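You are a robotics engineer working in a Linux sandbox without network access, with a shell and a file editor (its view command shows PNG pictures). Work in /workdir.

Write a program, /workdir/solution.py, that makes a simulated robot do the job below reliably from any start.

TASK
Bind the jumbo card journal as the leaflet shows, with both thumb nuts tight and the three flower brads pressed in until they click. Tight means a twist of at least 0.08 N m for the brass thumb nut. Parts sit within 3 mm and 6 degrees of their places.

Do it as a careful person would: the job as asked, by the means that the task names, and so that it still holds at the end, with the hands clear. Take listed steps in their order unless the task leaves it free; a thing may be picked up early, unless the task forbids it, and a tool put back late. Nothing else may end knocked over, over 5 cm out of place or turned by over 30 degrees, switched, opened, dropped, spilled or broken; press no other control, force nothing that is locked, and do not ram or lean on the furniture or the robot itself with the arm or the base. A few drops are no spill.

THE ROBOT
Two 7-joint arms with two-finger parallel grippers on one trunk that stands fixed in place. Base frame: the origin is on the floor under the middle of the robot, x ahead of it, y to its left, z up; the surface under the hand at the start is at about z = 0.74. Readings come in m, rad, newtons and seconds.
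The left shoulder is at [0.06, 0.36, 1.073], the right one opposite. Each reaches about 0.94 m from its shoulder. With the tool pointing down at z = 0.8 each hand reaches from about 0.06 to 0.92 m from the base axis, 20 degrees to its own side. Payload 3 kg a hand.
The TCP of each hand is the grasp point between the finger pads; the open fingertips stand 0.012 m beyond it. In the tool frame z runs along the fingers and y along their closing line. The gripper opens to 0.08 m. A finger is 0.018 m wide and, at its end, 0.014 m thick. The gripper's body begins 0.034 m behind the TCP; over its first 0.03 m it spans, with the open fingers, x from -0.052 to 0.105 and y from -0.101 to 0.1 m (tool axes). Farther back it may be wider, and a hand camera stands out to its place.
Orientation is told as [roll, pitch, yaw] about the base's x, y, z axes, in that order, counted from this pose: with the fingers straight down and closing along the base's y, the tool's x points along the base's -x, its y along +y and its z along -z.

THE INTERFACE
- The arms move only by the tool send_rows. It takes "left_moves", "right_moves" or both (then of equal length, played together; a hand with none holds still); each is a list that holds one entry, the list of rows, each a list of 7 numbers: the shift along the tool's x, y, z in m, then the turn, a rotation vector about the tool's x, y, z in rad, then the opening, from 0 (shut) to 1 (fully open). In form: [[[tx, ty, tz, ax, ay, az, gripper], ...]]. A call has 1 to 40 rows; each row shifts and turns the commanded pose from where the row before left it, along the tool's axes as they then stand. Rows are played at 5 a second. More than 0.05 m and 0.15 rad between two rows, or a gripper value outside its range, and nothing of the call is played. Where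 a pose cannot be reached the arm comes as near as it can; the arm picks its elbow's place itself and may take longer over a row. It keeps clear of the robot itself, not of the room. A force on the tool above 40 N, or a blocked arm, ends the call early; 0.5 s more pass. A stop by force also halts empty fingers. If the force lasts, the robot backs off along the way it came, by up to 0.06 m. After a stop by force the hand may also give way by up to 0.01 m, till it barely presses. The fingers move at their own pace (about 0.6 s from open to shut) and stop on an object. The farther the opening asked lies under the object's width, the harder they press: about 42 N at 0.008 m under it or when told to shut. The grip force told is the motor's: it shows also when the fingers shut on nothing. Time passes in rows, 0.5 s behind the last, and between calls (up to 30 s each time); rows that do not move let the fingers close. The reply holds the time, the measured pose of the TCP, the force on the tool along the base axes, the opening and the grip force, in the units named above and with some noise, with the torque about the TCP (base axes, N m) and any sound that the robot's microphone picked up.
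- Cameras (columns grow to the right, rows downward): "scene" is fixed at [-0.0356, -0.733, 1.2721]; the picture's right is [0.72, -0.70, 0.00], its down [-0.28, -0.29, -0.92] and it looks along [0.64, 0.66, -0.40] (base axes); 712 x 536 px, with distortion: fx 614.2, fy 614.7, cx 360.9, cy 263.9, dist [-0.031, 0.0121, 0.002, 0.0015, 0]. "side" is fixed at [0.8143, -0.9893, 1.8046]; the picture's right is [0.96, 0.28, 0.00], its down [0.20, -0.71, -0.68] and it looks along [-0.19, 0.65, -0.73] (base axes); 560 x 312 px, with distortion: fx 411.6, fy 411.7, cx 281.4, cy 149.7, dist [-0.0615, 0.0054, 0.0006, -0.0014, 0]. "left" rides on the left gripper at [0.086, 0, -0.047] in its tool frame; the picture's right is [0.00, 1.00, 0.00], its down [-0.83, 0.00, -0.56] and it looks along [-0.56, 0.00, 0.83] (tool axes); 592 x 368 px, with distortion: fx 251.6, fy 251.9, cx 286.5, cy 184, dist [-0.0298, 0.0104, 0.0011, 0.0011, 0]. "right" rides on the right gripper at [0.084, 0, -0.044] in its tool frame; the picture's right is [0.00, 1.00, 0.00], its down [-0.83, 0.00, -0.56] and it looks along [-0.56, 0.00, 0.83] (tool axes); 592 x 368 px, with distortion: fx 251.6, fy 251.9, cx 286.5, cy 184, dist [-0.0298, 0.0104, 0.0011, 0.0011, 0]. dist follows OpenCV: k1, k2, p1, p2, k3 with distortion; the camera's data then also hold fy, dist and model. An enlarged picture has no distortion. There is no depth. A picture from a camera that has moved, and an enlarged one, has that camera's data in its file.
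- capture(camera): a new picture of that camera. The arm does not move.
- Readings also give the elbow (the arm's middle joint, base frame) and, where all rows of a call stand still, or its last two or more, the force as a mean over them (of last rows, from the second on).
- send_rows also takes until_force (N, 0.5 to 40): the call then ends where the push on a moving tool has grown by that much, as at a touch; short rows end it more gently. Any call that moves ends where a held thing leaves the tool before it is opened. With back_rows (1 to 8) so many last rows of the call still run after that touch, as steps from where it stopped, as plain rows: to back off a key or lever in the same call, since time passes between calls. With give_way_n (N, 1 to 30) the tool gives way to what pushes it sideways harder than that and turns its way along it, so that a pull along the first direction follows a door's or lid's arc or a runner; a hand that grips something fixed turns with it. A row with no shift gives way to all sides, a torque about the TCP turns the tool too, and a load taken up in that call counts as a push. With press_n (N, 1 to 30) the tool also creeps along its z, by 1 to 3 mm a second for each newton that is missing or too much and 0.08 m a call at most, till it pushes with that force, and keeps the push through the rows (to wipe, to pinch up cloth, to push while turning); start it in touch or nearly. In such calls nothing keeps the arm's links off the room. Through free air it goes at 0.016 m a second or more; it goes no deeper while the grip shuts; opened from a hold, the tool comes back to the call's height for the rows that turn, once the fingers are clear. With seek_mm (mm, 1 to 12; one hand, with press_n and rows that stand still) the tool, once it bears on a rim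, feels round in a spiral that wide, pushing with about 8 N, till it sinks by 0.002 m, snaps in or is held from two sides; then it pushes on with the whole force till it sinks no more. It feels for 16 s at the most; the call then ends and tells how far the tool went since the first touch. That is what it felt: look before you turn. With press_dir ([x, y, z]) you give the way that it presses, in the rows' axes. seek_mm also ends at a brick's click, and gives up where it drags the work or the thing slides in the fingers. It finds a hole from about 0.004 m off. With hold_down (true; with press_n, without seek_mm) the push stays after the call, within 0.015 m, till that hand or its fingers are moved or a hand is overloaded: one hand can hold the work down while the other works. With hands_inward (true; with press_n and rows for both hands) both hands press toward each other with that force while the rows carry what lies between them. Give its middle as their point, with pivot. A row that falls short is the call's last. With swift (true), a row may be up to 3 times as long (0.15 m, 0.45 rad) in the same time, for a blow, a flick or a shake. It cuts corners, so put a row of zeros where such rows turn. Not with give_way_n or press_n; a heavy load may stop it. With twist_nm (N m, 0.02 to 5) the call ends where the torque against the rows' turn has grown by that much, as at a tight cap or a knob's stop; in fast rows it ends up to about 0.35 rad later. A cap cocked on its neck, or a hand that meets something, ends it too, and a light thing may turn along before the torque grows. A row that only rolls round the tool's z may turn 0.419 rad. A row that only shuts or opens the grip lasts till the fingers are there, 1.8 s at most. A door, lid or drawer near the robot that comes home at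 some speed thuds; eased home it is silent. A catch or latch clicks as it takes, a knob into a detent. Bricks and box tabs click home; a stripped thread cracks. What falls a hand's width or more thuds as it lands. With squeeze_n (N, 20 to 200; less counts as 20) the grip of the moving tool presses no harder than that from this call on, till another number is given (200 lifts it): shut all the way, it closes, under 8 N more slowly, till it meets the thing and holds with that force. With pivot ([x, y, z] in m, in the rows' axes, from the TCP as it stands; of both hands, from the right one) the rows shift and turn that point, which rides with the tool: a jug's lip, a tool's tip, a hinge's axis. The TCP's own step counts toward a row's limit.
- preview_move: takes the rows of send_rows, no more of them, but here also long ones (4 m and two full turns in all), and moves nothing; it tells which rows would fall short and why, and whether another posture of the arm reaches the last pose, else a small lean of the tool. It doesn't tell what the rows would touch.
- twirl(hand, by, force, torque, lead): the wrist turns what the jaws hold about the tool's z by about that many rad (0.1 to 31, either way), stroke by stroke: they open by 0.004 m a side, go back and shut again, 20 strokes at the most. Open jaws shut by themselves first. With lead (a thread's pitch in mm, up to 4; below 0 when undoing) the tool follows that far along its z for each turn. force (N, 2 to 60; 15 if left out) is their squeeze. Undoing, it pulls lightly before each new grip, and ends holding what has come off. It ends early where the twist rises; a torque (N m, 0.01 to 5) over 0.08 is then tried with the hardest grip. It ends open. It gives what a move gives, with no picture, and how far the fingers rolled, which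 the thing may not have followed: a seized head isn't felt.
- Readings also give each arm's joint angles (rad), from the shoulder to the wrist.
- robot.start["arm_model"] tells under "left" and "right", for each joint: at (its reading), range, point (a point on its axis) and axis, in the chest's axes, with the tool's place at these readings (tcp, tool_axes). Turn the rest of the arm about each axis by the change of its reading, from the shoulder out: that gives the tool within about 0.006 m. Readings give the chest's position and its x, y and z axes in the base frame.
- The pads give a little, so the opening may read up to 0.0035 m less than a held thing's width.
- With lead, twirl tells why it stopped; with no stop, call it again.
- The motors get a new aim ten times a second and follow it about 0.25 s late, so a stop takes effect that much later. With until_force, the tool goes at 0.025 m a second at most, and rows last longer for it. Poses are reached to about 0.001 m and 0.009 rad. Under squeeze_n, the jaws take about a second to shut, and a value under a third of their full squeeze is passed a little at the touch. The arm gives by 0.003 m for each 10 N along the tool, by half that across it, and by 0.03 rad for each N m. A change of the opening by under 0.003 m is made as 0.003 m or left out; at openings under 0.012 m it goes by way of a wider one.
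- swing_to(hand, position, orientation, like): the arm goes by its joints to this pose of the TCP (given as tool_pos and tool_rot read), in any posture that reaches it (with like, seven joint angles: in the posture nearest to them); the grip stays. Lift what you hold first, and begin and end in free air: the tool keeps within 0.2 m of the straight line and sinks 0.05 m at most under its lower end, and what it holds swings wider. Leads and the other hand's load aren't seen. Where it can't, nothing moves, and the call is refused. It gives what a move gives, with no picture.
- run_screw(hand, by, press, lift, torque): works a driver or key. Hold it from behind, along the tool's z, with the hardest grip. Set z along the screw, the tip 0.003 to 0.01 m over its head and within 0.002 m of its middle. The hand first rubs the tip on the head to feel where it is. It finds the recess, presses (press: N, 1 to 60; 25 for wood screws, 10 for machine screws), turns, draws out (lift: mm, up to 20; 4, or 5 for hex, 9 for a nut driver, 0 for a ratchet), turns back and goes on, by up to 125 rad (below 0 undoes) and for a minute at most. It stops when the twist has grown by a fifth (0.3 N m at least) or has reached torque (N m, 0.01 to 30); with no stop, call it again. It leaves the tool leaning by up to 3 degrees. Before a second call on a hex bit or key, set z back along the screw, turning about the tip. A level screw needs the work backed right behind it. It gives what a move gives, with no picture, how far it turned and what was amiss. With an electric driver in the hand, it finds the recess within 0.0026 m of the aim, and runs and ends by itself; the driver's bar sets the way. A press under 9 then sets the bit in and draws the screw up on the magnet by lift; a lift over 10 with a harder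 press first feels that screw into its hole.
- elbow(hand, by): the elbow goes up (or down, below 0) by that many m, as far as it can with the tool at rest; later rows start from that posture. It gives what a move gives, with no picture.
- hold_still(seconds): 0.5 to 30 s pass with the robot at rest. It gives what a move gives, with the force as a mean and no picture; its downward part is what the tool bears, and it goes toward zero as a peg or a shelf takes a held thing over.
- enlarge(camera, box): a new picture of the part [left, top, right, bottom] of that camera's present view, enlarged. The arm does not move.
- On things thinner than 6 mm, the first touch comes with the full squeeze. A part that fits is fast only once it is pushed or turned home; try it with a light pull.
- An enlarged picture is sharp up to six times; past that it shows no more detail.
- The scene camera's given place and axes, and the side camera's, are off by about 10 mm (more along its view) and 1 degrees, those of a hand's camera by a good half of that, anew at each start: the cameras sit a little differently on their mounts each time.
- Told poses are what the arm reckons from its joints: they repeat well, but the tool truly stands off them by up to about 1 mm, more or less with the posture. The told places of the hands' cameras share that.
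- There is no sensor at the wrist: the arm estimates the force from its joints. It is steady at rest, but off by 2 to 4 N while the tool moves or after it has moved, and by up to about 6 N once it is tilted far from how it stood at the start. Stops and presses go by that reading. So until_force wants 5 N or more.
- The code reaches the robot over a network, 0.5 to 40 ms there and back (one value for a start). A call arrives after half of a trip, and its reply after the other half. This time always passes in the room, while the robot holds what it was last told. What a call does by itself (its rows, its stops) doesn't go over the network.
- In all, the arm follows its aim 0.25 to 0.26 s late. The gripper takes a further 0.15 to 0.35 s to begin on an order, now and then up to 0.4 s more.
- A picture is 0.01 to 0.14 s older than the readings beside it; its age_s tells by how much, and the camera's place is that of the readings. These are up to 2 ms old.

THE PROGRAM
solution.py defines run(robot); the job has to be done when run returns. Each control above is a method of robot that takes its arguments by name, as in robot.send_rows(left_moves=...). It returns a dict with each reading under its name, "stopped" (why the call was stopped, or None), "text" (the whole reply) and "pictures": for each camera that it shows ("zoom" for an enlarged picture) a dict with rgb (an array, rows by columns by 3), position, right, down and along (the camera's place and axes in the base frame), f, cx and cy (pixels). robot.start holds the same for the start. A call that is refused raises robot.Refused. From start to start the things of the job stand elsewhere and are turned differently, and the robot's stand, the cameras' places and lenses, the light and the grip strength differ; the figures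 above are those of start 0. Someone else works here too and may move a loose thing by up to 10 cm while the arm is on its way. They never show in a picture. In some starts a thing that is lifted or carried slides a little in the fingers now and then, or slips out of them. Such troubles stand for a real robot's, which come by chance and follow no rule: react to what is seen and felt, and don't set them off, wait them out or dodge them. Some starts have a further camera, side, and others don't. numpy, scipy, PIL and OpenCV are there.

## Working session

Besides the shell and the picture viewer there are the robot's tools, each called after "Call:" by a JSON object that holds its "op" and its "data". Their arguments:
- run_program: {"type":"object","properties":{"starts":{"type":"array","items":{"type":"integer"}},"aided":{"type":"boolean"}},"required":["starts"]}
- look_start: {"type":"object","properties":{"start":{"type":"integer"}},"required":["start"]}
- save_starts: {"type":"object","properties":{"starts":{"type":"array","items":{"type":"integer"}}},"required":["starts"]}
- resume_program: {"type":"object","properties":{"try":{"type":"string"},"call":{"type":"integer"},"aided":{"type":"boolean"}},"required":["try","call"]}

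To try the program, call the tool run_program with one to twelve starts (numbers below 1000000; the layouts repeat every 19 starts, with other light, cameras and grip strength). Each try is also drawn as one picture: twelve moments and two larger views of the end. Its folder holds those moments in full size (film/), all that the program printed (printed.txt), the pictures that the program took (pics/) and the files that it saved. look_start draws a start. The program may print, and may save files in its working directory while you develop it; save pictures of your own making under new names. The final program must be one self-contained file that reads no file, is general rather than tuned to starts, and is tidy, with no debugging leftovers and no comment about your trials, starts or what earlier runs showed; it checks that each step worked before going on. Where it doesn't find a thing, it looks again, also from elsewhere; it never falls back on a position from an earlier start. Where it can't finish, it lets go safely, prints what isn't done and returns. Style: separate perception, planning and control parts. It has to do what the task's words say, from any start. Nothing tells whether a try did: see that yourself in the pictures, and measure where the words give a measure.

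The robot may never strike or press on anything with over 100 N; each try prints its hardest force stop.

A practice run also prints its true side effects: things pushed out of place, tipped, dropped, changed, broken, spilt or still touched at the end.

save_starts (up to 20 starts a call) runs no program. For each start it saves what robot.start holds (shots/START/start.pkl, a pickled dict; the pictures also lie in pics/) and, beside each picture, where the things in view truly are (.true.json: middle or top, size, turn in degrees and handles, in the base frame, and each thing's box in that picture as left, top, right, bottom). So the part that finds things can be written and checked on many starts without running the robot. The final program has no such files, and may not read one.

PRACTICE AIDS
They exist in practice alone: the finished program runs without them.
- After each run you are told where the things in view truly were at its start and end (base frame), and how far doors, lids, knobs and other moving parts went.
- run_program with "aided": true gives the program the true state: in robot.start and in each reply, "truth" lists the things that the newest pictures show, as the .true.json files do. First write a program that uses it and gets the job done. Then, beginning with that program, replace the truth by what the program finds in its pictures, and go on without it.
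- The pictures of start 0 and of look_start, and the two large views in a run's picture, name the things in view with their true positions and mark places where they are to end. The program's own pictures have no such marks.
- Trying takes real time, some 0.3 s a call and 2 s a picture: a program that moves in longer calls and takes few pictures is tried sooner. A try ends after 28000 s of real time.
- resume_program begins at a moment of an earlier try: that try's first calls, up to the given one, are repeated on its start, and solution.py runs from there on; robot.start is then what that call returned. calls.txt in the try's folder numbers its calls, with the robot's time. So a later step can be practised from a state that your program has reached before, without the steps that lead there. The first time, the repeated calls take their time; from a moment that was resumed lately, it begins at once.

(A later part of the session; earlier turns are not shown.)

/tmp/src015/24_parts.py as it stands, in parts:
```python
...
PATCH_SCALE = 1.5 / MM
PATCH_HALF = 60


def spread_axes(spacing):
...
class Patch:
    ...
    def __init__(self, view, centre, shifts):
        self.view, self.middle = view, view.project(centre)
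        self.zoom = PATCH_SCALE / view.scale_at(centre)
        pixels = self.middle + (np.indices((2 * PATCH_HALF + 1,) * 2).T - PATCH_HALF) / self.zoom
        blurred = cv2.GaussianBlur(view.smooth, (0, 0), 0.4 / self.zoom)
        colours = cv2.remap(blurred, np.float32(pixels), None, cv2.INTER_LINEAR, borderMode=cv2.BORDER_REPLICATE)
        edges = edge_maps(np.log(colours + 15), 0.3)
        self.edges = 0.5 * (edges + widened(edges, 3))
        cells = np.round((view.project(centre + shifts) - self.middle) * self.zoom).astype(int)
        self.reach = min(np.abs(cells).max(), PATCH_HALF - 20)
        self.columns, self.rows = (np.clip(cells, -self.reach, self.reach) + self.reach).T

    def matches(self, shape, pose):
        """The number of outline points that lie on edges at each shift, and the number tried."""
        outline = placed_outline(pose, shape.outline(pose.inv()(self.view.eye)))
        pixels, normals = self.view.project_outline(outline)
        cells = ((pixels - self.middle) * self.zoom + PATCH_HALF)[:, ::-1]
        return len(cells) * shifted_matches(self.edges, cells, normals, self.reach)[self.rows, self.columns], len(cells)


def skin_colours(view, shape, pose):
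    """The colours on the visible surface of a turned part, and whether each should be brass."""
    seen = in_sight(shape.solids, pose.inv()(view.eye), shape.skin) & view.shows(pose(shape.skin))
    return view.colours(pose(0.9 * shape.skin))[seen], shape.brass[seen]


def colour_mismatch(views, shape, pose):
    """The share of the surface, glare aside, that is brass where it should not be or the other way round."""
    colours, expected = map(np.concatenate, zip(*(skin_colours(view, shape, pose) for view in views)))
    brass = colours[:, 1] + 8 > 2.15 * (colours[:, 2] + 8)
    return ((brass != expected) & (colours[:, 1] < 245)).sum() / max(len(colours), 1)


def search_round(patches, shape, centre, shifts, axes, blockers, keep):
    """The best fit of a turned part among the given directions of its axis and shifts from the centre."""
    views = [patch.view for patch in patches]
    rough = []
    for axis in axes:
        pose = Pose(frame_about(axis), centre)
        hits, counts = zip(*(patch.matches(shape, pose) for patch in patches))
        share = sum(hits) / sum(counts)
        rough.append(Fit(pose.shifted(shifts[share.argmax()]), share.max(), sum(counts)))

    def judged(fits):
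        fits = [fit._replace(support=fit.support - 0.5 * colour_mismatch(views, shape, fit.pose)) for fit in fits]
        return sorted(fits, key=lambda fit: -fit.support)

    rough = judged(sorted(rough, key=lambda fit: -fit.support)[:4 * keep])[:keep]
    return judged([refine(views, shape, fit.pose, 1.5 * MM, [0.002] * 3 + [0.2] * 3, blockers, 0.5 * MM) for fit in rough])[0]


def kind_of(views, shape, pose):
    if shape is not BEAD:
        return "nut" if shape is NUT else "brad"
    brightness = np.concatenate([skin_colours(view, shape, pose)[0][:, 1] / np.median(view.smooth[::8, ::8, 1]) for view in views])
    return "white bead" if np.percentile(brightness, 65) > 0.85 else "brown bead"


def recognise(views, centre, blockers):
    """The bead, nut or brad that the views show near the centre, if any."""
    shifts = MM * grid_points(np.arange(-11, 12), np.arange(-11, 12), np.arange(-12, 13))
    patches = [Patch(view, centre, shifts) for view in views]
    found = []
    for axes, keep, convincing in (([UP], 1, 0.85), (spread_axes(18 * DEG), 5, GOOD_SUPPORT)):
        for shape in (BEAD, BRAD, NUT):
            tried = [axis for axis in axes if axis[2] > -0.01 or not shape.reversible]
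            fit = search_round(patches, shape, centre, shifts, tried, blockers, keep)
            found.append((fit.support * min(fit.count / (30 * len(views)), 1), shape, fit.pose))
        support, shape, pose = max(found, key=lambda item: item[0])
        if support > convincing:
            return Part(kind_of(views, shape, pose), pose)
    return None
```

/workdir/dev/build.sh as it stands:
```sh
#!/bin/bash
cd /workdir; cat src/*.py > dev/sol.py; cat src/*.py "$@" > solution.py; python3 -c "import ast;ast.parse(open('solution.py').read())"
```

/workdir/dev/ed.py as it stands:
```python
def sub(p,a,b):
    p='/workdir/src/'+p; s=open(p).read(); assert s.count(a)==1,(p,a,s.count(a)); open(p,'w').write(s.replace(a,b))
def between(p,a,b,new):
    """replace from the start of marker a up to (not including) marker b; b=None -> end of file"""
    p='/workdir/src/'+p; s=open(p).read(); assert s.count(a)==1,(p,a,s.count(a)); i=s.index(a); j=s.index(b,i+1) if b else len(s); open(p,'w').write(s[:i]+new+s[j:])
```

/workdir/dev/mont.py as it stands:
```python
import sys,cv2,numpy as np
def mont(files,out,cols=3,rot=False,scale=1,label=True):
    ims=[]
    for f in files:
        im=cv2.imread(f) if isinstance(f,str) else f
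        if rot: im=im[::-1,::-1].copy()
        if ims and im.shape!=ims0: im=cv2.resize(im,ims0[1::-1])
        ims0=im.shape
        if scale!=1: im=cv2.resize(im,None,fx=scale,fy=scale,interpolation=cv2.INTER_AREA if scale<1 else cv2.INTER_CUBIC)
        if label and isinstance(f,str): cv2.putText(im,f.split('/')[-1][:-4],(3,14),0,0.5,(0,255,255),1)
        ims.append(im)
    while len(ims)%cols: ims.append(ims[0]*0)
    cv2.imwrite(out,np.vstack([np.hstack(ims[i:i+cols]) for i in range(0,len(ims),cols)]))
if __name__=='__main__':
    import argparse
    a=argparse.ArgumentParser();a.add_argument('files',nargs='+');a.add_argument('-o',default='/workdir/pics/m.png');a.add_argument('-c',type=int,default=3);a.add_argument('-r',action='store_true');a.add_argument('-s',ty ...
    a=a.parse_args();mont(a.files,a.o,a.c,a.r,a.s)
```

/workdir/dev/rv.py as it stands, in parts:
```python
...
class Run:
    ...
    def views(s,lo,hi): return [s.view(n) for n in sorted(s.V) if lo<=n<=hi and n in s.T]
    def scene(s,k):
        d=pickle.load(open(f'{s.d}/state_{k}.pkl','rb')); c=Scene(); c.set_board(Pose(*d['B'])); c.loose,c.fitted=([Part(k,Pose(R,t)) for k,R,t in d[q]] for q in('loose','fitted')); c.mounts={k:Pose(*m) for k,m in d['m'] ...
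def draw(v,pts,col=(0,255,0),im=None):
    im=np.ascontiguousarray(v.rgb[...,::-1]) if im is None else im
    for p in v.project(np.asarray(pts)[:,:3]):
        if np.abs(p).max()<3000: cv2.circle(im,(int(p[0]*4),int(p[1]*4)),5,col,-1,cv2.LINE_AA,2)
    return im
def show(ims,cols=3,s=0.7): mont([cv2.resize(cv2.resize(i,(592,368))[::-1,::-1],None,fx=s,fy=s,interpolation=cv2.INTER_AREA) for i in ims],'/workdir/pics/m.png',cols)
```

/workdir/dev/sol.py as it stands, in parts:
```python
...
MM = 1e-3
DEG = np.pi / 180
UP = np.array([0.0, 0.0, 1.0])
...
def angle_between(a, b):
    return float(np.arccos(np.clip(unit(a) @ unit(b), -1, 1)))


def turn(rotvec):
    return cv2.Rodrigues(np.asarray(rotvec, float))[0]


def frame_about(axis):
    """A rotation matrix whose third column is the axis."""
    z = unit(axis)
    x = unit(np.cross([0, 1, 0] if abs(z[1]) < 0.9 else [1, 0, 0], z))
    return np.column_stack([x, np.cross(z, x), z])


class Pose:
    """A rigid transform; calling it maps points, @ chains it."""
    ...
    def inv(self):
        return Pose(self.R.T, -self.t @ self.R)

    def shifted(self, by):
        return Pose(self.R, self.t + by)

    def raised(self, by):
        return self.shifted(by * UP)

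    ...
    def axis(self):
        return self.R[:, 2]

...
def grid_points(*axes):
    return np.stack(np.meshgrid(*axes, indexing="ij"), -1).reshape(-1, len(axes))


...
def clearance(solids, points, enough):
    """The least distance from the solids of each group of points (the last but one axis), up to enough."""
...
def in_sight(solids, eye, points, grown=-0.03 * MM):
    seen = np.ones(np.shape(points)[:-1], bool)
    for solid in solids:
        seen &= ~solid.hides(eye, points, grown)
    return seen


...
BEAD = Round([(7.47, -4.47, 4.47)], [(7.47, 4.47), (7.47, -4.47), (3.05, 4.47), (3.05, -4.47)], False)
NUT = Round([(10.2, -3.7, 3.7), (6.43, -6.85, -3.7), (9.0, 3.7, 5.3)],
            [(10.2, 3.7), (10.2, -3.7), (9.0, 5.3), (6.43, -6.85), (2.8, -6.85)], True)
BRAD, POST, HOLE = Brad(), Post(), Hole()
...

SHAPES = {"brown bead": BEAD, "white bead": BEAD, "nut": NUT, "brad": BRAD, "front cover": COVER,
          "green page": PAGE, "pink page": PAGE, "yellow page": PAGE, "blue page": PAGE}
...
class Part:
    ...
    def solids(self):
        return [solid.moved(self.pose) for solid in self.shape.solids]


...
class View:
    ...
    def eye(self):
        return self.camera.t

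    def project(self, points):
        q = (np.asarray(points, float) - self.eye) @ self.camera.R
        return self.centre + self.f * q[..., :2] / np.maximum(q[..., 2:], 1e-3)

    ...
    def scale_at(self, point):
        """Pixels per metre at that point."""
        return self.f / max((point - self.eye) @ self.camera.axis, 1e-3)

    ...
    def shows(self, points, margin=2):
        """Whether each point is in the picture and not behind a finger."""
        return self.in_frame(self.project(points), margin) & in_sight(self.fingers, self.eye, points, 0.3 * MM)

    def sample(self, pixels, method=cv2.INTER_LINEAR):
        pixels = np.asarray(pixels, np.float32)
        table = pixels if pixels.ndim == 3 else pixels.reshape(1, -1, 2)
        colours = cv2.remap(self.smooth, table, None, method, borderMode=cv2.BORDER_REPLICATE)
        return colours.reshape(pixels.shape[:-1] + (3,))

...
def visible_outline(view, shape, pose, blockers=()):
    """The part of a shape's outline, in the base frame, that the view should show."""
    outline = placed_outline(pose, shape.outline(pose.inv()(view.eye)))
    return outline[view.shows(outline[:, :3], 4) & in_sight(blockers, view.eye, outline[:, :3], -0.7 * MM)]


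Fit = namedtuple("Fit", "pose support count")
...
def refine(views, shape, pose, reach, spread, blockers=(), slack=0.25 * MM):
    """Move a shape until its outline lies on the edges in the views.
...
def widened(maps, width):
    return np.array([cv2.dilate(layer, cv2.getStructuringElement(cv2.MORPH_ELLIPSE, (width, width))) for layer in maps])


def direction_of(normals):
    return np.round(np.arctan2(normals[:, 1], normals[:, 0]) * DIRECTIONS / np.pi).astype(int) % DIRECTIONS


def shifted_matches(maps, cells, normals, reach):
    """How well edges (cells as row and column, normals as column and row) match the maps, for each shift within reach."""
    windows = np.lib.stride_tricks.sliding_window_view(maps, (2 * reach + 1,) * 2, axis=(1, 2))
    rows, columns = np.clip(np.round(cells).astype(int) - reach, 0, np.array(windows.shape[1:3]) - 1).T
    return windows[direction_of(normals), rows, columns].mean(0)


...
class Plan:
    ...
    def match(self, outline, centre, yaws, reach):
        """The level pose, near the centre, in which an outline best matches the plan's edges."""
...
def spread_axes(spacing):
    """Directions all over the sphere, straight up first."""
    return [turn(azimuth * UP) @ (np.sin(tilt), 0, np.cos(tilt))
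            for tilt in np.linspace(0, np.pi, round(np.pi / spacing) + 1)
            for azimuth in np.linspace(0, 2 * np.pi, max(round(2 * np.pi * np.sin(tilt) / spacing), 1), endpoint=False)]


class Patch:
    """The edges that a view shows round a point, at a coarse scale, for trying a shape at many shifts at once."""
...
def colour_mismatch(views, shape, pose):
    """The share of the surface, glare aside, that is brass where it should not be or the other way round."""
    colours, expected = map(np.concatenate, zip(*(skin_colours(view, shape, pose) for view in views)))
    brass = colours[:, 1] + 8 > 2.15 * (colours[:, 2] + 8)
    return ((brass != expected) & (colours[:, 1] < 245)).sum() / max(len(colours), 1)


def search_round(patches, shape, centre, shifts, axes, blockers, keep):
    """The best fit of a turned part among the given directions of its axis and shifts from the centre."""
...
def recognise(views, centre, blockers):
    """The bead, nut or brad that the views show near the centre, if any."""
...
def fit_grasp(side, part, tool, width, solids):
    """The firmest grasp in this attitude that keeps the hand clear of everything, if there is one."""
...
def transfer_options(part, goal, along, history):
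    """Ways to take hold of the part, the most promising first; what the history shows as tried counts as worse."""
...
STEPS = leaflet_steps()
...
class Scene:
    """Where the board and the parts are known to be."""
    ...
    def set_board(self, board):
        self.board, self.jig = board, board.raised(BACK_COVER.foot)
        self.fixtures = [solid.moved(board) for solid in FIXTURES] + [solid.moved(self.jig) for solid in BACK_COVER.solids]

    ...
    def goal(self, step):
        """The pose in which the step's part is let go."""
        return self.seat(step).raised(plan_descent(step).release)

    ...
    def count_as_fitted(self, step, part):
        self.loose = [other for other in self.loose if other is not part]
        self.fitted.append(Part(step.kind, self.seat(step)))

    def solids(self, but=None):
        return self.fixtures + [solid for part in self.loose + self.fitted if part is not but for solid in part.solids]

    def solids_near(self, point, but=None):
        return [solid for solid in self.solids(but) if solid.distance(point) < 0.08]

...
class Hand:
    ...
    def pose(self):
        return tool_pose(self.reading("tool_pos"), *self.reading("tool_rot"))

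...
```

```bash
cd /workdir && sed -n '/STEP 11/,/@1075/p' runs/016_start45/log.txt | cut -c1-170 | grep -v mark; grep -E "^ *106[0-3] " runs/016_start45/calls.txt; cat > dev/e_rec.py <<'EOF'
from rv import *
ims=[]
r=Run('016_start45'); sc=r.scene(15)
for hi,c in ((1331,(0.88,-0.371,0.747)),(1342,(0.829,-0.462,0.747)),(1455,(0.881,-0.37,0.747))):
    vs=r.views(hi-12,hi)[-3:]; c=np.array(c)
    shifts = MM * grid_points(np.arange(-11, 12), np.arange(-11, 12), np.arange(-12, 13))
    patches=[Patch(v,c,shifts) for v in vs]
    f=search_round(patches,NUT,c,shifts,spread_axes(18*DEG),sc.solids_near(c),5); print(f.pose.t.round(4),f.pose.axis.round(2),round(f.support,2),f.count,colour_mismatch(vs,NUT,f.pose))
    ims+=[draw(v,visible_outline(v,NUT,f.pose,sc.solids_near(c))) for v in vs]
show(ims,3,0.65)
EOF
dev/py dev/e_rec.py
```

```text
STEP 11 blue page @1007 t1000 w19.3
  lying [-1.79, 0.32, 1.3] 0.2 s0.93/536 @1020
 try [0.788, 0.065, 0.752] 0.2 L final [0, -7, -90] [0, -7, -90] c1.7 @1020 t1015 w19.5
  below [-0.54, 0.42, 0.07] s0.90/175 @1037
  shut 29.2 [-0.39, -1.07, -0.26]
   # 1041 send_rows {} {'stopped': 'stopped in row 15 (left hand): the held thing left the tool; the commanded pose is now the measured one'}
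  MISHAP the hand was stopped on its way @1041 t1038 w19.9 [-0.59, -0.8, 0.0] [1.7, 0.2, 0.9] [0.693, 1.042, -0.197, 1.044, 0.318, 1.018, -1.136]
  MISHAP it slipped out of the fingers @1041 t1038 w19.9
  seat [0.31, 0.46, 0.14] z 794.5 0.2 s0.83/174 @1044
STEP 12 brown bead @1044 t1040 w20.0
 try [0.569, -0.463, 0.744] 0.7 R final [-1, 0, 60] [0, 0, 30] c0.8 @1044 t1040 w20.0
  below [-0.43, 0.6, -0.1] s1.00/86 @1060
   # 1062 send_rows {'squeeze_n': 35.0} {'stopped': 'stopped in row 1 (right hand): the force on the tool passed its limit at 40 N (the readings are from after the s
  shut 13.2 [0.67, -0.23, 1.1]
   # 1063 send_rows {} {'stopped': 'stopped in row 3 (right hand): the held thing left the tool; the commanded pose is now the measured one'}
  MISHAP it slipped out of the fingers @1063 t1064 w20.3
 found brown bead [0.569, -0.464, 0.745] 0.8 @1075
1060 1060.2 s enlarge
1061 1062.6 s send_rows
1062 1063.4 s send_rows
1063 1064.2 s send_rows
[ 0.8759 -0.3689  0.7486] [0.75 0.   0.66] 0.52 383 0.07942238267148015
[ 0.8266 -0.4604  0.7489] [ 0.12 -0.49  0.86] 0.84 339 0.022935779816513763
[ 0.8755 -0.3688  0.7491] [ 0.76 -0.    0.66] 0.53 412 0.08424908424908426
```

View /workdir/pics/m.png

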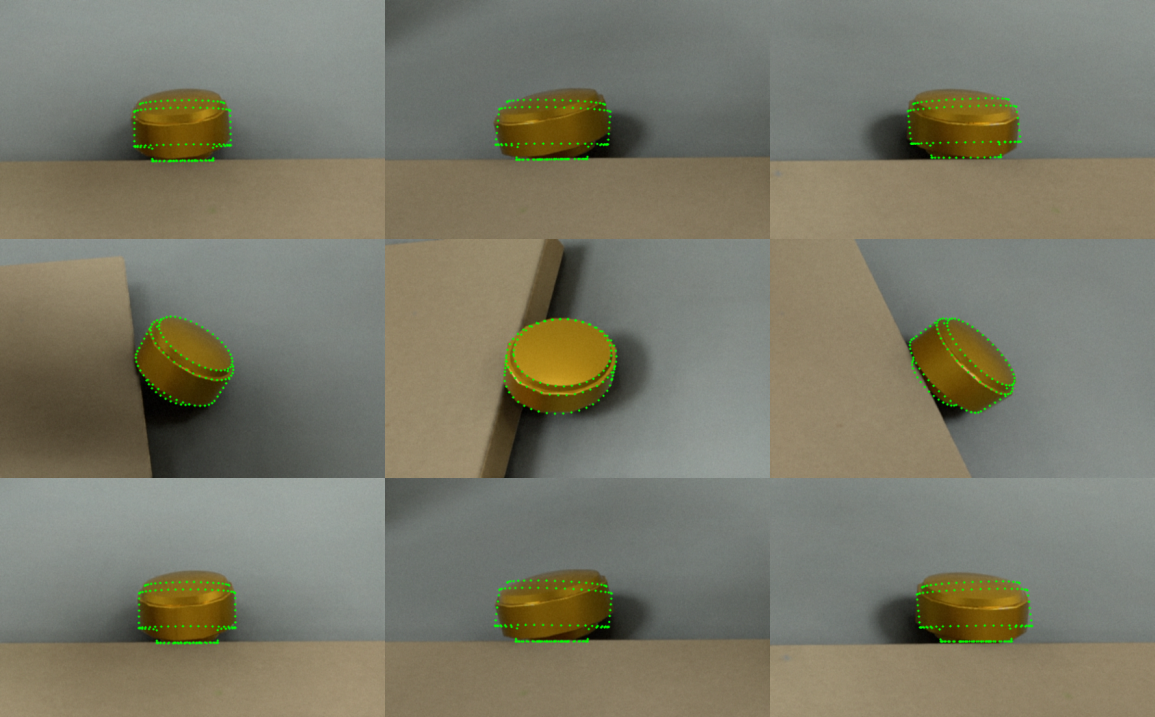

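```bash
cd /workdir
cat > dev/e_map.py <<'EOF'
"""where can a part be grasped at all? usage: e_map.py kind attitude nfitted bx by"""
import sys,time
from sol import *
kind,att,n,bx,by=sys.argv[1].replace('_',' '),sys.argv[2],int(sys.argv[3]),float(sys.argv[4]),float(sys.argv[5])
sc=Scene(); sc.set_board(Pose(t=(bx,by,0.75)))
for st in STEPS[:n]: sc.count_as_fitted(st,None)
if n<15: sc.loose.append(Part('front cover',Pose(t=(bx+0.072,by-0.15,0.7604))))
sol=sc.solids(); sh=SHAPES[kind]; rng=np.random.default_rng(0); t0=time.time()
for x in np.arange(0.2,-0.13,-0.02):
    row=''
    for y in np.arange(0.3,-0.31,-0.02):
        a=rng.uniform(0,6.28); R=np.eye(3) if att=='up' else frame_about(turn(a*UP)@(np.sin(float(att)*DEG),0,np.cos(float(att)*DEG)))
        p=Part(kind,Pose(R,(bx+x,by+y,0.84))); P=p.pose(sh.points); d=np.arange(0,0.11,0.0005)
        p.pose=p.pose.raised(-d[np.argmax(clearance(sol,P-d[:,None,None]*UP,2*MM)<0.2*MM)])
        low=p.pose(sh.points)[:,2].min()
        if clearance(sol,np.r_[p.pose.t[:2],low][None],0.01)>0.001: row+=' '; continue
        if x<0.05 and abs(y)>0.13: row+='-'; continue
        c='#'; seen=set()
        for o in transfer_options(p,sc.goal(STEPS[n]),sc.board.R[:,0],()):
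            k=(o.side,id(o.attitude))
            if k in seen: continue
            seen.add(k)
            if fit_grasp(o.side,p,o.attitude,o.width,sol): c='.'; break
        row+=c
    print(f'{bx+x:.3f} {row}')
print(sys.argv[1:],round(time.time()-t0))
EOF
(timeout 560 dev/py dev/e_map.py brown_bead up 13 0.715 -0.03 > /tmp/a.txt 2>&1 & timeout 560 dev/py dev/e_map.py brown_bead up 13 0.765 0.07 > /tmp/b.txt 2>&1; wait); paste /tmp/a.txt /tmp/b.txt; cat dev/py; sed -n '/^class Solid/,/^def circle_edge/p' src/10_geometry.py | head -110
```

```text
0.915 ...##                     #....	0.965 #####                     #####
0.895 ....#                     #....	0.945 ....#                     #####
0.875 ............####...............	0.925 ..........##################...
0.855 .............#......      .....	0.905 ............########      #....
0.835 .............#####.#...........	0.885 ............#########.....#....
0.815 ............####...............	0.865 ............########...........
0.795 ............  ###  ..... ......	0.845 ............  ###  #.... ......
0.775 ........................ ......	0.825 ..................#..... ......
0.755 ---------...  .... ...---------	0.805 ---------...  .... ...---------
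0.735 ---------... ..  . ...---------	0.785 ---------... ..  . ...---------
0.715 ---------... ..... .      -----	0.765 ---------... ..... .      -----
0.695 ---------... ..  . ...---------	0.745 ---------... ..  . ...---------
0.675 ---------...  .... ...---------	0.725 ---------...  .... ...---------
0.655 ---------.............---------	0.705 ---------.............---------
0.635 ---------...  ...  ...---------	0.685 ---------...  ...  ...---------
0.615 ---------.............-----    	0.665 ---------.............-----    
0.595 ---------.............---------	0.645 ---------.............---------
['brown_bead', 'up', '13', '0.715', '-0.03'] 307	['brown_bead', 'up', '13', '0.765', '0.07'] 204
#!/bin/bash
cd /workdir; OMP_NUM_THREADS=1 PYTHONPATH=/workdir/dev:$PYTHONPATH exec python3 "$@"
class Solid:
    """A box, or a drum about its own z, given by the pose of its middle and its half sizes."""

    pose: Pose
    half: np.ndarray
    round: bool = False

    def moved(self, pose):
        return Solid(pose @ self.pose, self.half, self.round)

    @cached_property
    def bounds(self):
        reach = np.abs(self.pose.R) @ self.half
        return self.pose.t - reach, self.pose.t + reach

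    def local(self, points):
        return (points - self.pose.t) @ self.pose.R

    def distance(self, points):
        q = self.local(points)
        beyond = np.abs(q) - self.half
        if self.round:
            beyond = np.stack([np.hypot(q[..., 0], q[..., 1]) - self.half[0], beyond[..., 2]], -1)
        return np.linalg.norm(np.maximum(beyond, 0), axis=-1) + np.minimum(beyond.max(-1), 0)

    def hides(self, eye, points, grown=-0.03 * MM):
        """Whether the solid lies between the eye and each point."""
        origin, half = self.local(eye), self.half + grown
        d = self.local(points) - origin
        d = np.where(np.abs(d) < 1e-9, 1e-9, d)
        a, b = (-half - origin) / d, (half - origin) / d
        enter, leave = np.minimum(a, b).max(-1), np.maximum(a, b).min(-1)
        if self.round:
            square = (d[..., :2] ** 2).sum(-1)
            nearest = -(d[..., :2] @ origin[:2]) / square
            chord = np.sqrt(np.maximum(nearest ** 2 - (origin[:2] @ origin[:2] - half[0] ** 2) / square, 0))
            enter, leave = np.maximum(enter, nearest - chord), np.minimum(leave, nearest + chord)
        return (enter < leave) & (enter < 1) & (leave > 0)

    def surface(self, spacing):
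        """Points spread over the solid's surface."""
        cube = grid_points(*[np.linspace(-1, 1, int(np.ceil(2 * size / spacing)) + 1) for size in self.half])
        cube = cube[np.abs(cube).max(1) == 1]
        if self.round:
            cube[:, :2] = unit(cube[:, :2]) * np.abs(cube[:, :2]).max(1, keepdims=True)
        return self.pose(cube * self.half)


def box(low, high):
    """A box between two corners given in millimetres."""
    low, high = MM * np.array(low, float), MM * np.array(high, float)
    return Solid(Pose(t=(low + high) / 2), np.abs(high - low) / 2)


def drum(radius, low, high, x=0, y=0):
    """An upright cylinder given in millimetres."""
    return Solid(Pose(t=MM * np.array([x, y, (low + high) / 2])), MM * np.array([radius, radius, (high - low) / 2]), True)


def clearance(solids, points, enough):
    """The least distance from the solids of each group of points (the last but one axis), up to enough."""
    every = points.reshape(-1, 3)
    low, high = every.min(0) - enough, every.max(0) + enough
    least = np.full(points.shape[:-2], enough)
    for solid in solids:
        if (solid.bounds[0] < high).all() and (solid.bounds[1] > low).all():
            least = np.minimum(least, solid.distance(points).min(-1))
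    return least


def in_sight(solids, eye, points, grown=-0.03 * MM):
    seen = np.ones(np.shape(points)[:-1], bool)
    for solid in solids:
        seen &= ~solid.hides(eye, points, grown)
    return seen


# An outline is an array of rows: x, y, z of a point on an edge, then the edge's direction.

def line_edge(a, b, count, margin=0.1):
    a, b = np.asarray(a, float), np.asarray(b, float)
    share = np.linspace(margin, 1 - margin, count)[:, None]
    return np.hstack([a + share * (b - a), np.tile(unit(b - a), (count, 1))])


def circle_edge(centre, radius, count):
```

```bash
cd /workdir && cat > dev/e_recset.py <<'EOF'
"""re-run recognise on all logged close looks. usage: e_recset.py RUNGLOB part nparts [odd]"""
from rv import *
import re,os,time,sol
def cases(pattern):
    for d in sorted(glob.glob('/workdir/runs/'+pattern)):
        if not os.path.exists(d+'/state_0.pkl'): continue
        k=0
        for l in open(d+'/log.txt'):
            if l.startswith('STEP'): k=int(l.split()[1])
            m=re.match(r' found (.*) (\[.*\]) (\S+) @(\d+)',l)
            if m: yield os.path.basename(d),k,m[1],np.array(eval(m[2])),eval(m[3]),int(m[4])
_R={}
def load(case):
    name,k,kind,c,tilt,n=case
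    r=_R.setdefault(name,None) or Run(name); _R[name]=r; sc=r.scene(k)
    sc.loose=[p for p in sc.loose if isinstance(p.shape,Card) or np.linalg.norm(p.pose.t-c)>0.013]
    return r.views(n-14,n)[-3:],sc
if __name__=='__main__':
    C=list(cases(sys.argv[1]))
    if len(sys.argv)>4: C=[c for c in C if c[2]=='None' or c[4]>3]
    for i,case in list(enumerate(C))[int(sys.argv[2])::int(sys.argv[3])]:
        name,k,kind,c,tilt,n=case; vs,sc=load(case); rng=np.random.default_rng(i); cc=c+rng.uniform(-.005,.005,3)*(kind!='None'); t0=time.time()
        S=[]; o=sol.search_round
        def spy(*a): f=o(*a); S.append(f.support*min(f.count/(30*len(vs)),1)); return f
        sol.search_round=spy; p=recognise(vs,cc,sc.solids_near(cc)); sol.search_round=o
        new=(p.kind,round(angle_between(p.pose.axis,UP)/DEG,1),round(np.linalg.norm(p.pose.t-c)*1e3,1)) if p else ('None',None,0)
        same=new[0]==kind and (not p or min(abs(new[1]-tilt),abs(180-new[1]-tilt) if 'bead' in kind else 99)<4 and new[2]<2)
        print('ok  ' if same else 'DIFF',name,n,kind,tilt,'->',*new,'s%.2f'%max(S,default=0),'%.1fs'%(time.time()-t0),flush=True)
EOF
dev/py -c "
from e_recset import *
C=list(cases('01[56]_*')); print(len(C),Counter((c[2],c[4] is not None and c[4]>3) for c in C))"; (timeout 570 dev/py dev/e_recset.py '01[56]_*' 0 2 odd > /tmp/a.txt 2>&1 & timeout 570 dev/py dev/e_recset.py '01[56]_*' 1 2 odd > /tmp/b.txt 2>&1; wait); cat /tmp/a.txt /tmp/b.txt > /tmp/rec_old.txt; wc -l /tmp/rec_old.txt; grep -v "^ok" /tmp/rec_old.txt; echo None: $(grep "None None ->" /tmp/rec_old.txt | grep -oE " s-?[0-9.]+ " | sort -r | head -12 | tr -d '\n'); echo Pos: $(grep -v "None None ->" /tmp/rec_old.txt | grep -oE " s-?[0-9.]+ " | sort | head -22 | tr -d '\n')
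```

```text
552 Counter({('brown bead', False): 172, ('white bead', False): 107, ('brad', False): 107, ('None', False): 61, ('nut', False): 49, ('brad', True): 26, ('nut', True): 15, ('white bead', True): 11, ('brown bead', True): 4})
117 /tmp/rec_old.txt
DIFF 015_start24 171 brad 43.9 -> None None 0 s0.62 1.3s
DIFF 015_start26 980 brad 4.7 -> brad 0.3 0.4 s0.79 1.2s
DIFF 016_start31 267 None None -> white bead 52.8 9.3 s0.71 1.5s
DIFF 016_start31 290 white bead 53.9 -> None None 0 s0.68 1.3s
DIFF 016_start38 71 white bead 75.1 -> white bead 73.4 2.7 s0.79 1.4s
DIFF 016_start44 978 None None -> brad 93.1 6.7 s0.71 1.4s
DIFF 016_start45 214 None None -> nut 31.0 3.5 s0.84 1.4s
DIFF 016_start45 251 None None -> white bead 49.1 11.9 s0.70 1.7s
DIFF 016_start45 796 None None -> white bead 70.7 12.8 s0.78 1.4s
DIFF 016_start45 1525 brown bead 31.5 -> None None 0 s0.50 1.6s
DIFF 016_start45 1604 None None -> nut 30.6 15.0 s0.81 1.3s
DIFF 016_start54 656 white bead 88.8 -> white bead 92.9 3.3 s0.73 1.5s
DIFF 015_start26 178 nut 25.9 -> None None 0 s0.60 1.5s
DIFF 015_start26 842 nut 23.5 -> None None 0 s0.53 1.4s
DIFF 016_start31 256 None None -> brown bead 51.4 7.3 s0.70 1.4s
DIFF 016_start45 238 white bead 56.8 -> None None 0 s0.23 1.2s
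DIFF 016_start45 1342 None None -> nut 30.7 3.4 s0.84 1.4s
DIFF 016_start45 1614 None None -> nut 24.8 9.9 s0.71 1.4s
None: s0.84 s0.84 s0.81 s0.78 s0.71 s0.71 s0.71 s0.70 s0.70 s0.68 s0.65 s0.63
Pos: s0.23 s0.50 s0.53 s0.60 s0.62 s0.68 s0.73 s0.73 s0.73 s0.74 s0.76 s0.76 s0.77 s0.79 s0.79 s0.80 s0.80 s0.81 s0.81 s0.81 s0.82 s0.83
```

```bash
cd /workdir && cp -r src /tmp/src016 && cat > /tmp/ed1.py <<'EOF'
from ed import *
f='src/24_parts.py'
sub(f,'''        cells = ((pixels - self.middle) * self.zoom + PATCH_HALF)[:, ::-1]
        return len(cells) * shifted_matches(self.edges, cells, normals, self.reach)[self.rows, self.columns], len(cells)
''','''        cells = ((pixels - self.middle) * self.zoom + PATCH_HALF)[:, ::-1]
        _, apart = np.unique(np.column_stack([cells // 2, direction_of(normals)]), axis=0, return_index=True)
        matches = shifted_matches(self.edges, cells[apart], normals[apart], self.reach)
        return len(apart) * matches[self.rows, self.columns], len(apart)
''')
sub(f,'''        self.edges = 0.5 * (edges + widened(edges, 3))
''','''        edges = 0.5 * (edges + widened(edges, 3))
        self.edges = edges - np.array([cv2.GaussianBlur(layer, (0, 0), 5) for layer in edges])
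''')
between(f,'def search_round','def kind_of','''def print_share(views, shape, pose):
    """The share of the surface, away from the outline, that shows edges as a printed card does."""
    busy = []
    for view in views:
        scale, skin = view.scale_at(pose.t), visible_skin(view, shape, pose)
        pixels, outline = view.project(pose(shape.skin[skin])), view.project(pose(shape.outline(pose.inv()(view.eye))[:, :3]))
        pixels = pixels[np.linalg.norm(pixels[:, None] - outline, axis=-1).min(1) > 1.2 * MM * scale]
        if len(pixels):
            colours = np.log(view.sample(pixels[:, None] + 0.4 * MM * scale * grid_points((-1, 0, 1), (-1, 0, 1))) + 15)
            busy.extend(np.ptp(colours, axis=1).max(1) > 0.25)
    return np.mean(busy) if busy else 0.0


def implausibility(views, shape, pose, blockers):
    """How much speaks against a fit: wrong colours, print on a plain bead, or a pose that is sunk into something."""
    sunk = -clearance(blockers, pose(shape.points), 0.0)
    printed = print_share(views, shape, pose) if shape is BEAD else 0.0
    return 0.5 * colour_mismatch(views, shape, pose) + max(printed - 0.15, 0) + max(sunk - 3 * MM, 0) / (10 * MM)


def search_round(patches, shape, centre, shifts, axes, blockers, keep):
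    """The best fit of a turned part among the given directions of its axis and shifts from the centre."""
    views = [patch.view for patch in patches]
    fits = []
    for axis in axes:
        pose = Pose(frame_about(axis), centre)
        hits, counts = zip(*(patch.matches(shape, pose) for patch in patches))
        share = sum(hits) / sum(counts)
        fits.append(Fit(pose.shifted(shifts[share.argmax()]), share.max(), sum(counts)))

    def judged(fits):
        fits = [fit._replace(support=fit.support * min(fit.count / (30 * len(views)), 1)
                             - implausibility(views, shape, fit.pose, blockers)) for fit in fits]
        return sorted(fits, key=lambda fit: -fit.support)

    fits = judged(sorted(fits, key=lambda fit: -fit.support)[:4 * keep])
    for count in (keep, 2):
        fits = judged([refine(views, shape, fit.pose, 1.5 * MM, [0.002] * 3 + [0.2] * 3, blockers, 0.5 * MM) for fit in fits[:count]])
    return fits[0]


''')
between(f,'def skin_colours','def colour_mismatch','''def visible_skin(view, shape, pose):
    return in_sight(shape.solids, pose.inv()(view.eye), shape.skin) & view.shows(pose(shape.skin))


def skin_colours(view, shape, pose):
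    """The colours on the visible surface of a turned part, and whether each should be brass."""
    seen = visible_skin(view, shape, pose)
    return view.colours(pose(0.9 * shape.skin))[seen], shape.brass[seen]


''')
between(f,'    patches = [Patch','    return None','''    shifts = shifts[clearance(blockers, (centre + shifts)[:, None], 2 * MM) > MM]
    if len(shifts) == 0:
        return None
    patches = [Patch(view, centre, shifts) for view in views]
    found = []
    for axes, keep, convincing in (([UP], 1, 0.85), (spread_axes(12 * DEG), 10, LEAST_RECOGNITION)):
        for shape in (BEAD, BRAD, NUT):
            tried = [axis for axis in axes if axis[2] > -0.11 or not shape.reversible]
            found.append((search_round(patches, shape, centre, shifts, tried, blockers, keep), shape))
        fit, shape = max(found, key=lambda item: item[0].support)
        if fit.support > convincing:
            return Part(kind_of(views, shape, fit.pose), fit.pose)
''')
sub(f,'PATCH_HALF = 60\n','PATCH_HALF = 60\nLEAST_RECOGNITION = 0.65\n')
EOF
cat dev/ed.py; dev/py /tmp/ed1.py && dev/build.sh dev/log.py dev/spy.py && (timeout 570 dev/py dev/e_recset.py '01[56]_*' 0 2 odd > /tmp/a.txt 2>&1 & timeout 570 dev/py dev/e_recset.py '01[56]_*' 1 2 odd > /tmp/b.txt 2>&1; wait); cat > dev/recsum.sh <<'EOF'
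cat /tmp/a.txt /tmp/b.txt > /tmp/rec.txt; wc -l /tmp/rec.txt; grep -v "^ok" /tmp/rec.txt | head -30; echo None: $(grep -- "-> None" /tmp/rec.txt | grep -oE " s-?[0-9.]+ " | sort -r | head -12 | tr -d '\n'); echo Pos: $(grep -v -- "-> None" /tmp/rec.txt | grep -oE " s-?[0-9.]+ " | sort | head -22 | tr -d '\n')
EOF
bash dev/recsum.sh
```

```text
def sub(p,a,b):
    p='/workdir/src/'+p; s=open(p).read(); assert s.count(a)==1,(p,a,s.count(a)); open(p,'w').write(s.replace(a,b))
def between(p,a,b,new):
    """replace from the start of marker a up to (not including) marker b; b=None -> end of file"""
    p='/workdir/src/'+p; s=open(p).read(); assert s.count(a)==1,(p,a,s.count(a)); i=s.index(a); j=s.index(b,i+1) if b else len(s); open(p,'w').write(s[:i]+new+s[j:])
117 /tmp/rec.txt
DIFF 015_start24 171 brad 43.9 -> None None 0 s0.62 1.3s
DIFF 015_start26 980 brad 4.7 -> brad 0.3 0.4 s0.79 1.2s
DIFF 016_start31 267 None None -> white bead 52.8 9.3 s0.71 1.5s
DIFF 016_start31 290 white bead 53.9 -> None None 0 s0.68 1.3s
DIFF 016_start38 71 white bead 75.1 -> white bead 73.4 2.7 s0.79 1.4s
DIFF 016_start44 978 None None -> brad 93.1 6.7 s0.71 1.4s
DIFF 016_start45 214 None None -> nut 31.0 3.5 s0.84 1.4s
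DIFF 016_start45 251 None None -> white bead 49.1 11.9 s0.70 1.7s
DIFF 016_start45 796 None None -> white bead 70.7 12.8 s0.78 1.4s
DIFF 016_start45 1525 brown bead 31.5 -> None None 0 s0.50 1.6s
DIFF 016_start45 1604 None None -> nut 30.6 15.0 s0.81 1.3s
DIFF 016_start54 656 white bead 88.8 -> white bead 92.9 3.3 s0.73 1.5s
DIFF 015_start26 178 nut 25.9 -> None None 0 s0.60 1.5s
DIFF 015_start26 842 nut 23.5 -> None None 0 s0.53 1.4s
DIFF 016_start31 256 None None -> brown bead 51.4 7.3 s0.70 1.4s
DIFF 016_start45 238 white bead 56.8 -> None None 0 s0.23 1.2s
DIFF 016_start45 1342 None None -> nut 30.7 3.4 s0.84 1.4s
DIFF 016_start45 1614 None None -> nut 24.8 9.9 s0.71 1.4s
None: s0.68 s0.68 s0.65 s0.63 s0.62 s0.62 s0.60 s0.60 s0.60 s0.60 s0.58 s0.57
Pos: s0.70 s0.70 s0.71 s0.71 s0.71 s0.73 s0.73 s0.73 s0.74 s0.76 s0.76 s0.77 s0.78 s0.79 s0.79 s0.80 s0.80 s0.81 s0.81 s0.81 s0.81 s0.82Traceback (most recent call last):
  File "/tmp/ed1.py", line 3, in <module>
    sub(f,'''        cells = ((pixels - self.middle) * self.zoom + PATCH_HALF)[:, ::-1]
    ~~~^^^^^^^^^^^^^^^^^^^^^^^^^^^^^^^^^^^^^^^^^^^^^^^^^^^^^^^^^^^^^^^^^^^^^^^^^^^^^^^^
            return len(cells) * shifted_matches(self.edges, cells, normals, self.reach)[self.rows, self.columns], len(cells)
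            ^^^^^^^^^^^^^^^^^^^^^^^^^^^^^^^^^^^^^^^^^^^^^^^^^^^^^^^^^^^^^^^^^^^^^^^^^^^^^^^^^^^^^^^^^^^^^^^^^^^^^^^^^^^^^^^^
    ...<3 lines>...
            return len(apart) * matches[self.rows, self.columns], len(apart)
            ^^^^^^^^^^^^^^^^^^^^^^^^^^^^^^^^^^^^^^^^^^^^^^^^^^^^^^^^^^^^^^^^
    ''')
    ^^^^
  File "/workdir/dev/ed.py", line 2, in sub
    p='/workdir/src/'+p; s=open(p).read(); assert s.count(a)==1,(p,a,s.count(a)); open(p,'w').write(s.replace(a,b))
                           ~~~~^^^
FileNotFoundError: [Errno 2] No such file or directory: '/workdir/src/src/24_parts.py'
```

```bash
cd /workdir && sed -i "s#src/24_parts#24_parts#" /tmp/ed1.py && dev/py /tmp/ed1.py && dev/build.sh dev/log.py dev/spy.py && (timeout 570 dev/py dev/e_recset.py '01[56]_*' 0 2 odd > /tmp/a.txt 2>&1 & timeout 570 dev/py dev/e_recset.py '01[56]_*' 1 2 odd > /tmp/b.txt 2>&1; wait) && bash dev/recsum.sh
```

```text
117 /tmp/rec.txt
DIFF 015_start26 980 brad 4.7 -> brad 0.3 0.4 s0.80 2.9s
DIFF 016_start31 290 white bead 53.9 -> None None 0 s0.26 3.5s
DIFF 016_start38 71 white bead 75.1 -> None None 0 s0.28 3.9s
DIFF 016_start44 978 None None -> brad 95.3 6.6 s0.77 4.0s
DIFF 016_start45 214 None None -> nut 30.8 3.5 s0.85 3.2s
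DIFF 016_start45 433 None None -> nut 26.4 6.4 s0.75 3.8s
DIFF 016_start45 1331 None None -> nut 25.2 4.6 s0.76 3.9s
DIFF 016_start45 1525 brown bead 31.5 -> None None 0 s0.17 3.9s
DIFF 016_start45 1604 None None -> nut 30.3 15.0 s0.81 3.5s
DIFF 016_start54 656 white bead 88.8 -> None None 0 s0.37 3.7s
DIFF 016_start45 192 None None -> nut 26.5 3.9 s0.75 3.4s
DIFF 016_start45 238 white bead 56.8 -> None None 0 s0.29 3.1s
DIFF 016_start45 540 None None -> nut 26.2 6.6 s0.76 3.8s
DIFF 016_start45 1342 None None -> nut 30.6 3.5 s0.85 3.7s
DIFF 016_start45 1455 None None -> nut 25.3 5.2 s0.76 3.5s
DIFF 016_start45 1595 None None -> nut 25.4 6.1 s0.78 3.7s
DIFF 016_start45 1614 None None -> nut 25.2 9.9 s0.76 3.6s
None: s0.45 s0.43 s0.41 s0.41 s0.40 s0.38 s0.38 s0.37 s0.37 s0.37 s0.37 s0.37
Pos: s0.75 s0.75 s0.75 s0.76 s0.76 s0.76 s0.76 s0.77 s0.78 s0.78 s0.79 s0.80 s0.80 s0.81 s0.81 s0.81 s0.81 s0.81 s0.82 s0.82 s0.83 s0.83
```

```bash
cd /workdir && sed -i 's/LEAST_RECOGNITION = 0.65/LEAST_RECOGNITION = 0.6/' src/24_parts.py && dev/build.sh dev/log.py dev/spy.py && grep -E "STEP|try|found|SURVEY" runs/016_start44/log.txt | tail -12 | cut -c1-110; (timeout 570 dev/py dev/e_recset.py '01[56]_*' 0 2 > /tmp/a.txt 2>&1 & timeout 570 dev/py dev/e_recset.py '01[56]_*' 1 2 > /tmp/b.txt 2>&1; wait) && bash dev/recsum.sh | grep -v "None None -> nut"
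```

```text
STEP 17 brad @888 t1104 w43.4
 try [0.487, -0.011, 0.749] 0.2 R final [0, 0, 45] [0, 0, 45] c0.4 @888 t1104 w43.4
STEP 18 brad @919 t1139 w44.9
 try [0.5, -0.445, 0.749] 0.3 R final [0, 0, 30] [0, 0, 45] c0.6 @919 t1139 w44.9
STEP 19 brad @952 t1178 w47.2
 try [0.488, -0.346, 0.744] 179.7 R stage [0, -30, 30] [0, 48, 111] c26.6 @952 t1178 w47.3
 found None [0.566, 0.1, 0.759] None @978
SURVEY @978 t1216 w48.2
 found brad [0.559, 0.101, 0.758] 93.6 @1028
 try [0.559, 0.101, 0.758] 93.6 L stage [0, -30, -27] [0, 49, -50] c12.1 @1028 t1251 w48.7
 found brad [0.563, 0.102, 0.758] 38.8 @1050
 try [0.563, 0.102, 0.758] 38.8 R final [0, 37, 130] [0, -2, 60] c1.0 @1050 t1280 w49.5
552 /tmp/rec.txt
DIFF 015_start26 980 brad 4.7 -> brad 0.3 0.4 s0.80 3.3s
DIFF 016_start31 290 white bead 53.9 -> None None 0 s0.26 3.2s
DIFF 016_start38 71 white bead 75.1 -> None None 0 s0.29 3.1s
DIFF 016_start44 978 None None -> brad 95.3 6.6 s0.77 3.0s
DIFF 016_start45 238 white bead 56.8 -> None None 0 s0.22 3.3s
DIFF 016_start45 1525 brown bead 31.5 -> None None 0 s0.19 3.6s
DIFF 016_start54 656 white bead 88.8 -> None None 0 s0.29 3.6s
None: s0.45 s0.43 s0.41 s0.41 s0.40 s0.38 s0.38 s0.37 s0.37 s0.37 s0.37 s0.37
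Pos: s0.65 s0.73 s0.74 s0.75 s0.75 s0.75 s0.75 s0.75 s0.75 s0.75 s0.76 s0.76 s0.76 s0.76 s0.76 s0.76 s0.77 s0.77 s0.78 s0.78 s0.78 s0.79
```

```bash
cd /workdir && sed -n '/STEP 10/,/@624/p' runs/016_start54/log.txt | cut -c1-200; python3 dev/pic.py 016_start54 571-574 582-592 -s 0.6
```

```text
STEP 10 white bead @570 t597 w11.4
 try [0.554, 0.041, 0.748] 88.9 L stage [0, -30, 3] [0, 48, -109] c7.2 @570 t597 w11.4
  below [0.13, -0.32, -0.48] s0.99/85 @573
  MISHAP the fingers met something beside it @574 t604 w11.6 [-0.33, -0.16, 2.05] [-3.7, 1.2, 6.7] [1.246, 0.808, -0.534, 2.241, 0.291, -0.159, 0.675]
 found white bead [0.554, 0.041, 0.747] 90.9 @585
 try [0.554, 0.041, 0.747] 90.9 R stage [0, -30, 2] [0, 48, 63] c11.7 @585 t615 w11.8
  below [-0.2, -0.17, -0.78] s0.99/83 @591
  MISHAP the fingers met something beside it @592 t628 w12.1 [0.43, 0.07, 2.33] [-1.3, -1.6, 7.9] [0.616, 0.733, 0.037, 1.92, -1.449, 0.321, 1.967]
 found white bead [0.554, 0.041, 0.747] 90.6 @603
 try [0.554, 0.041, 0.747] 90.6 R stage [0, 47, -178] [0, -32, 40] c17.4 @603 t639 w12.4
  below [-0.01, -0.01, -0.05] s0.95/87 @606
  shut 13.3 [0.53, 0.34, 0.75]
  inhand [-2.92, -0.02, 8.2] d [-0.92, -0.02, 0.7] [-0.5, -0.8, 0.2] s0.98/55 @610
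  lower True [0.55, 0.57, 0.85] [-2.0, -2.3, 6.4] gap 13.3
 found white bead [0.488, -0.001, 0.744] 0.1 @624
```

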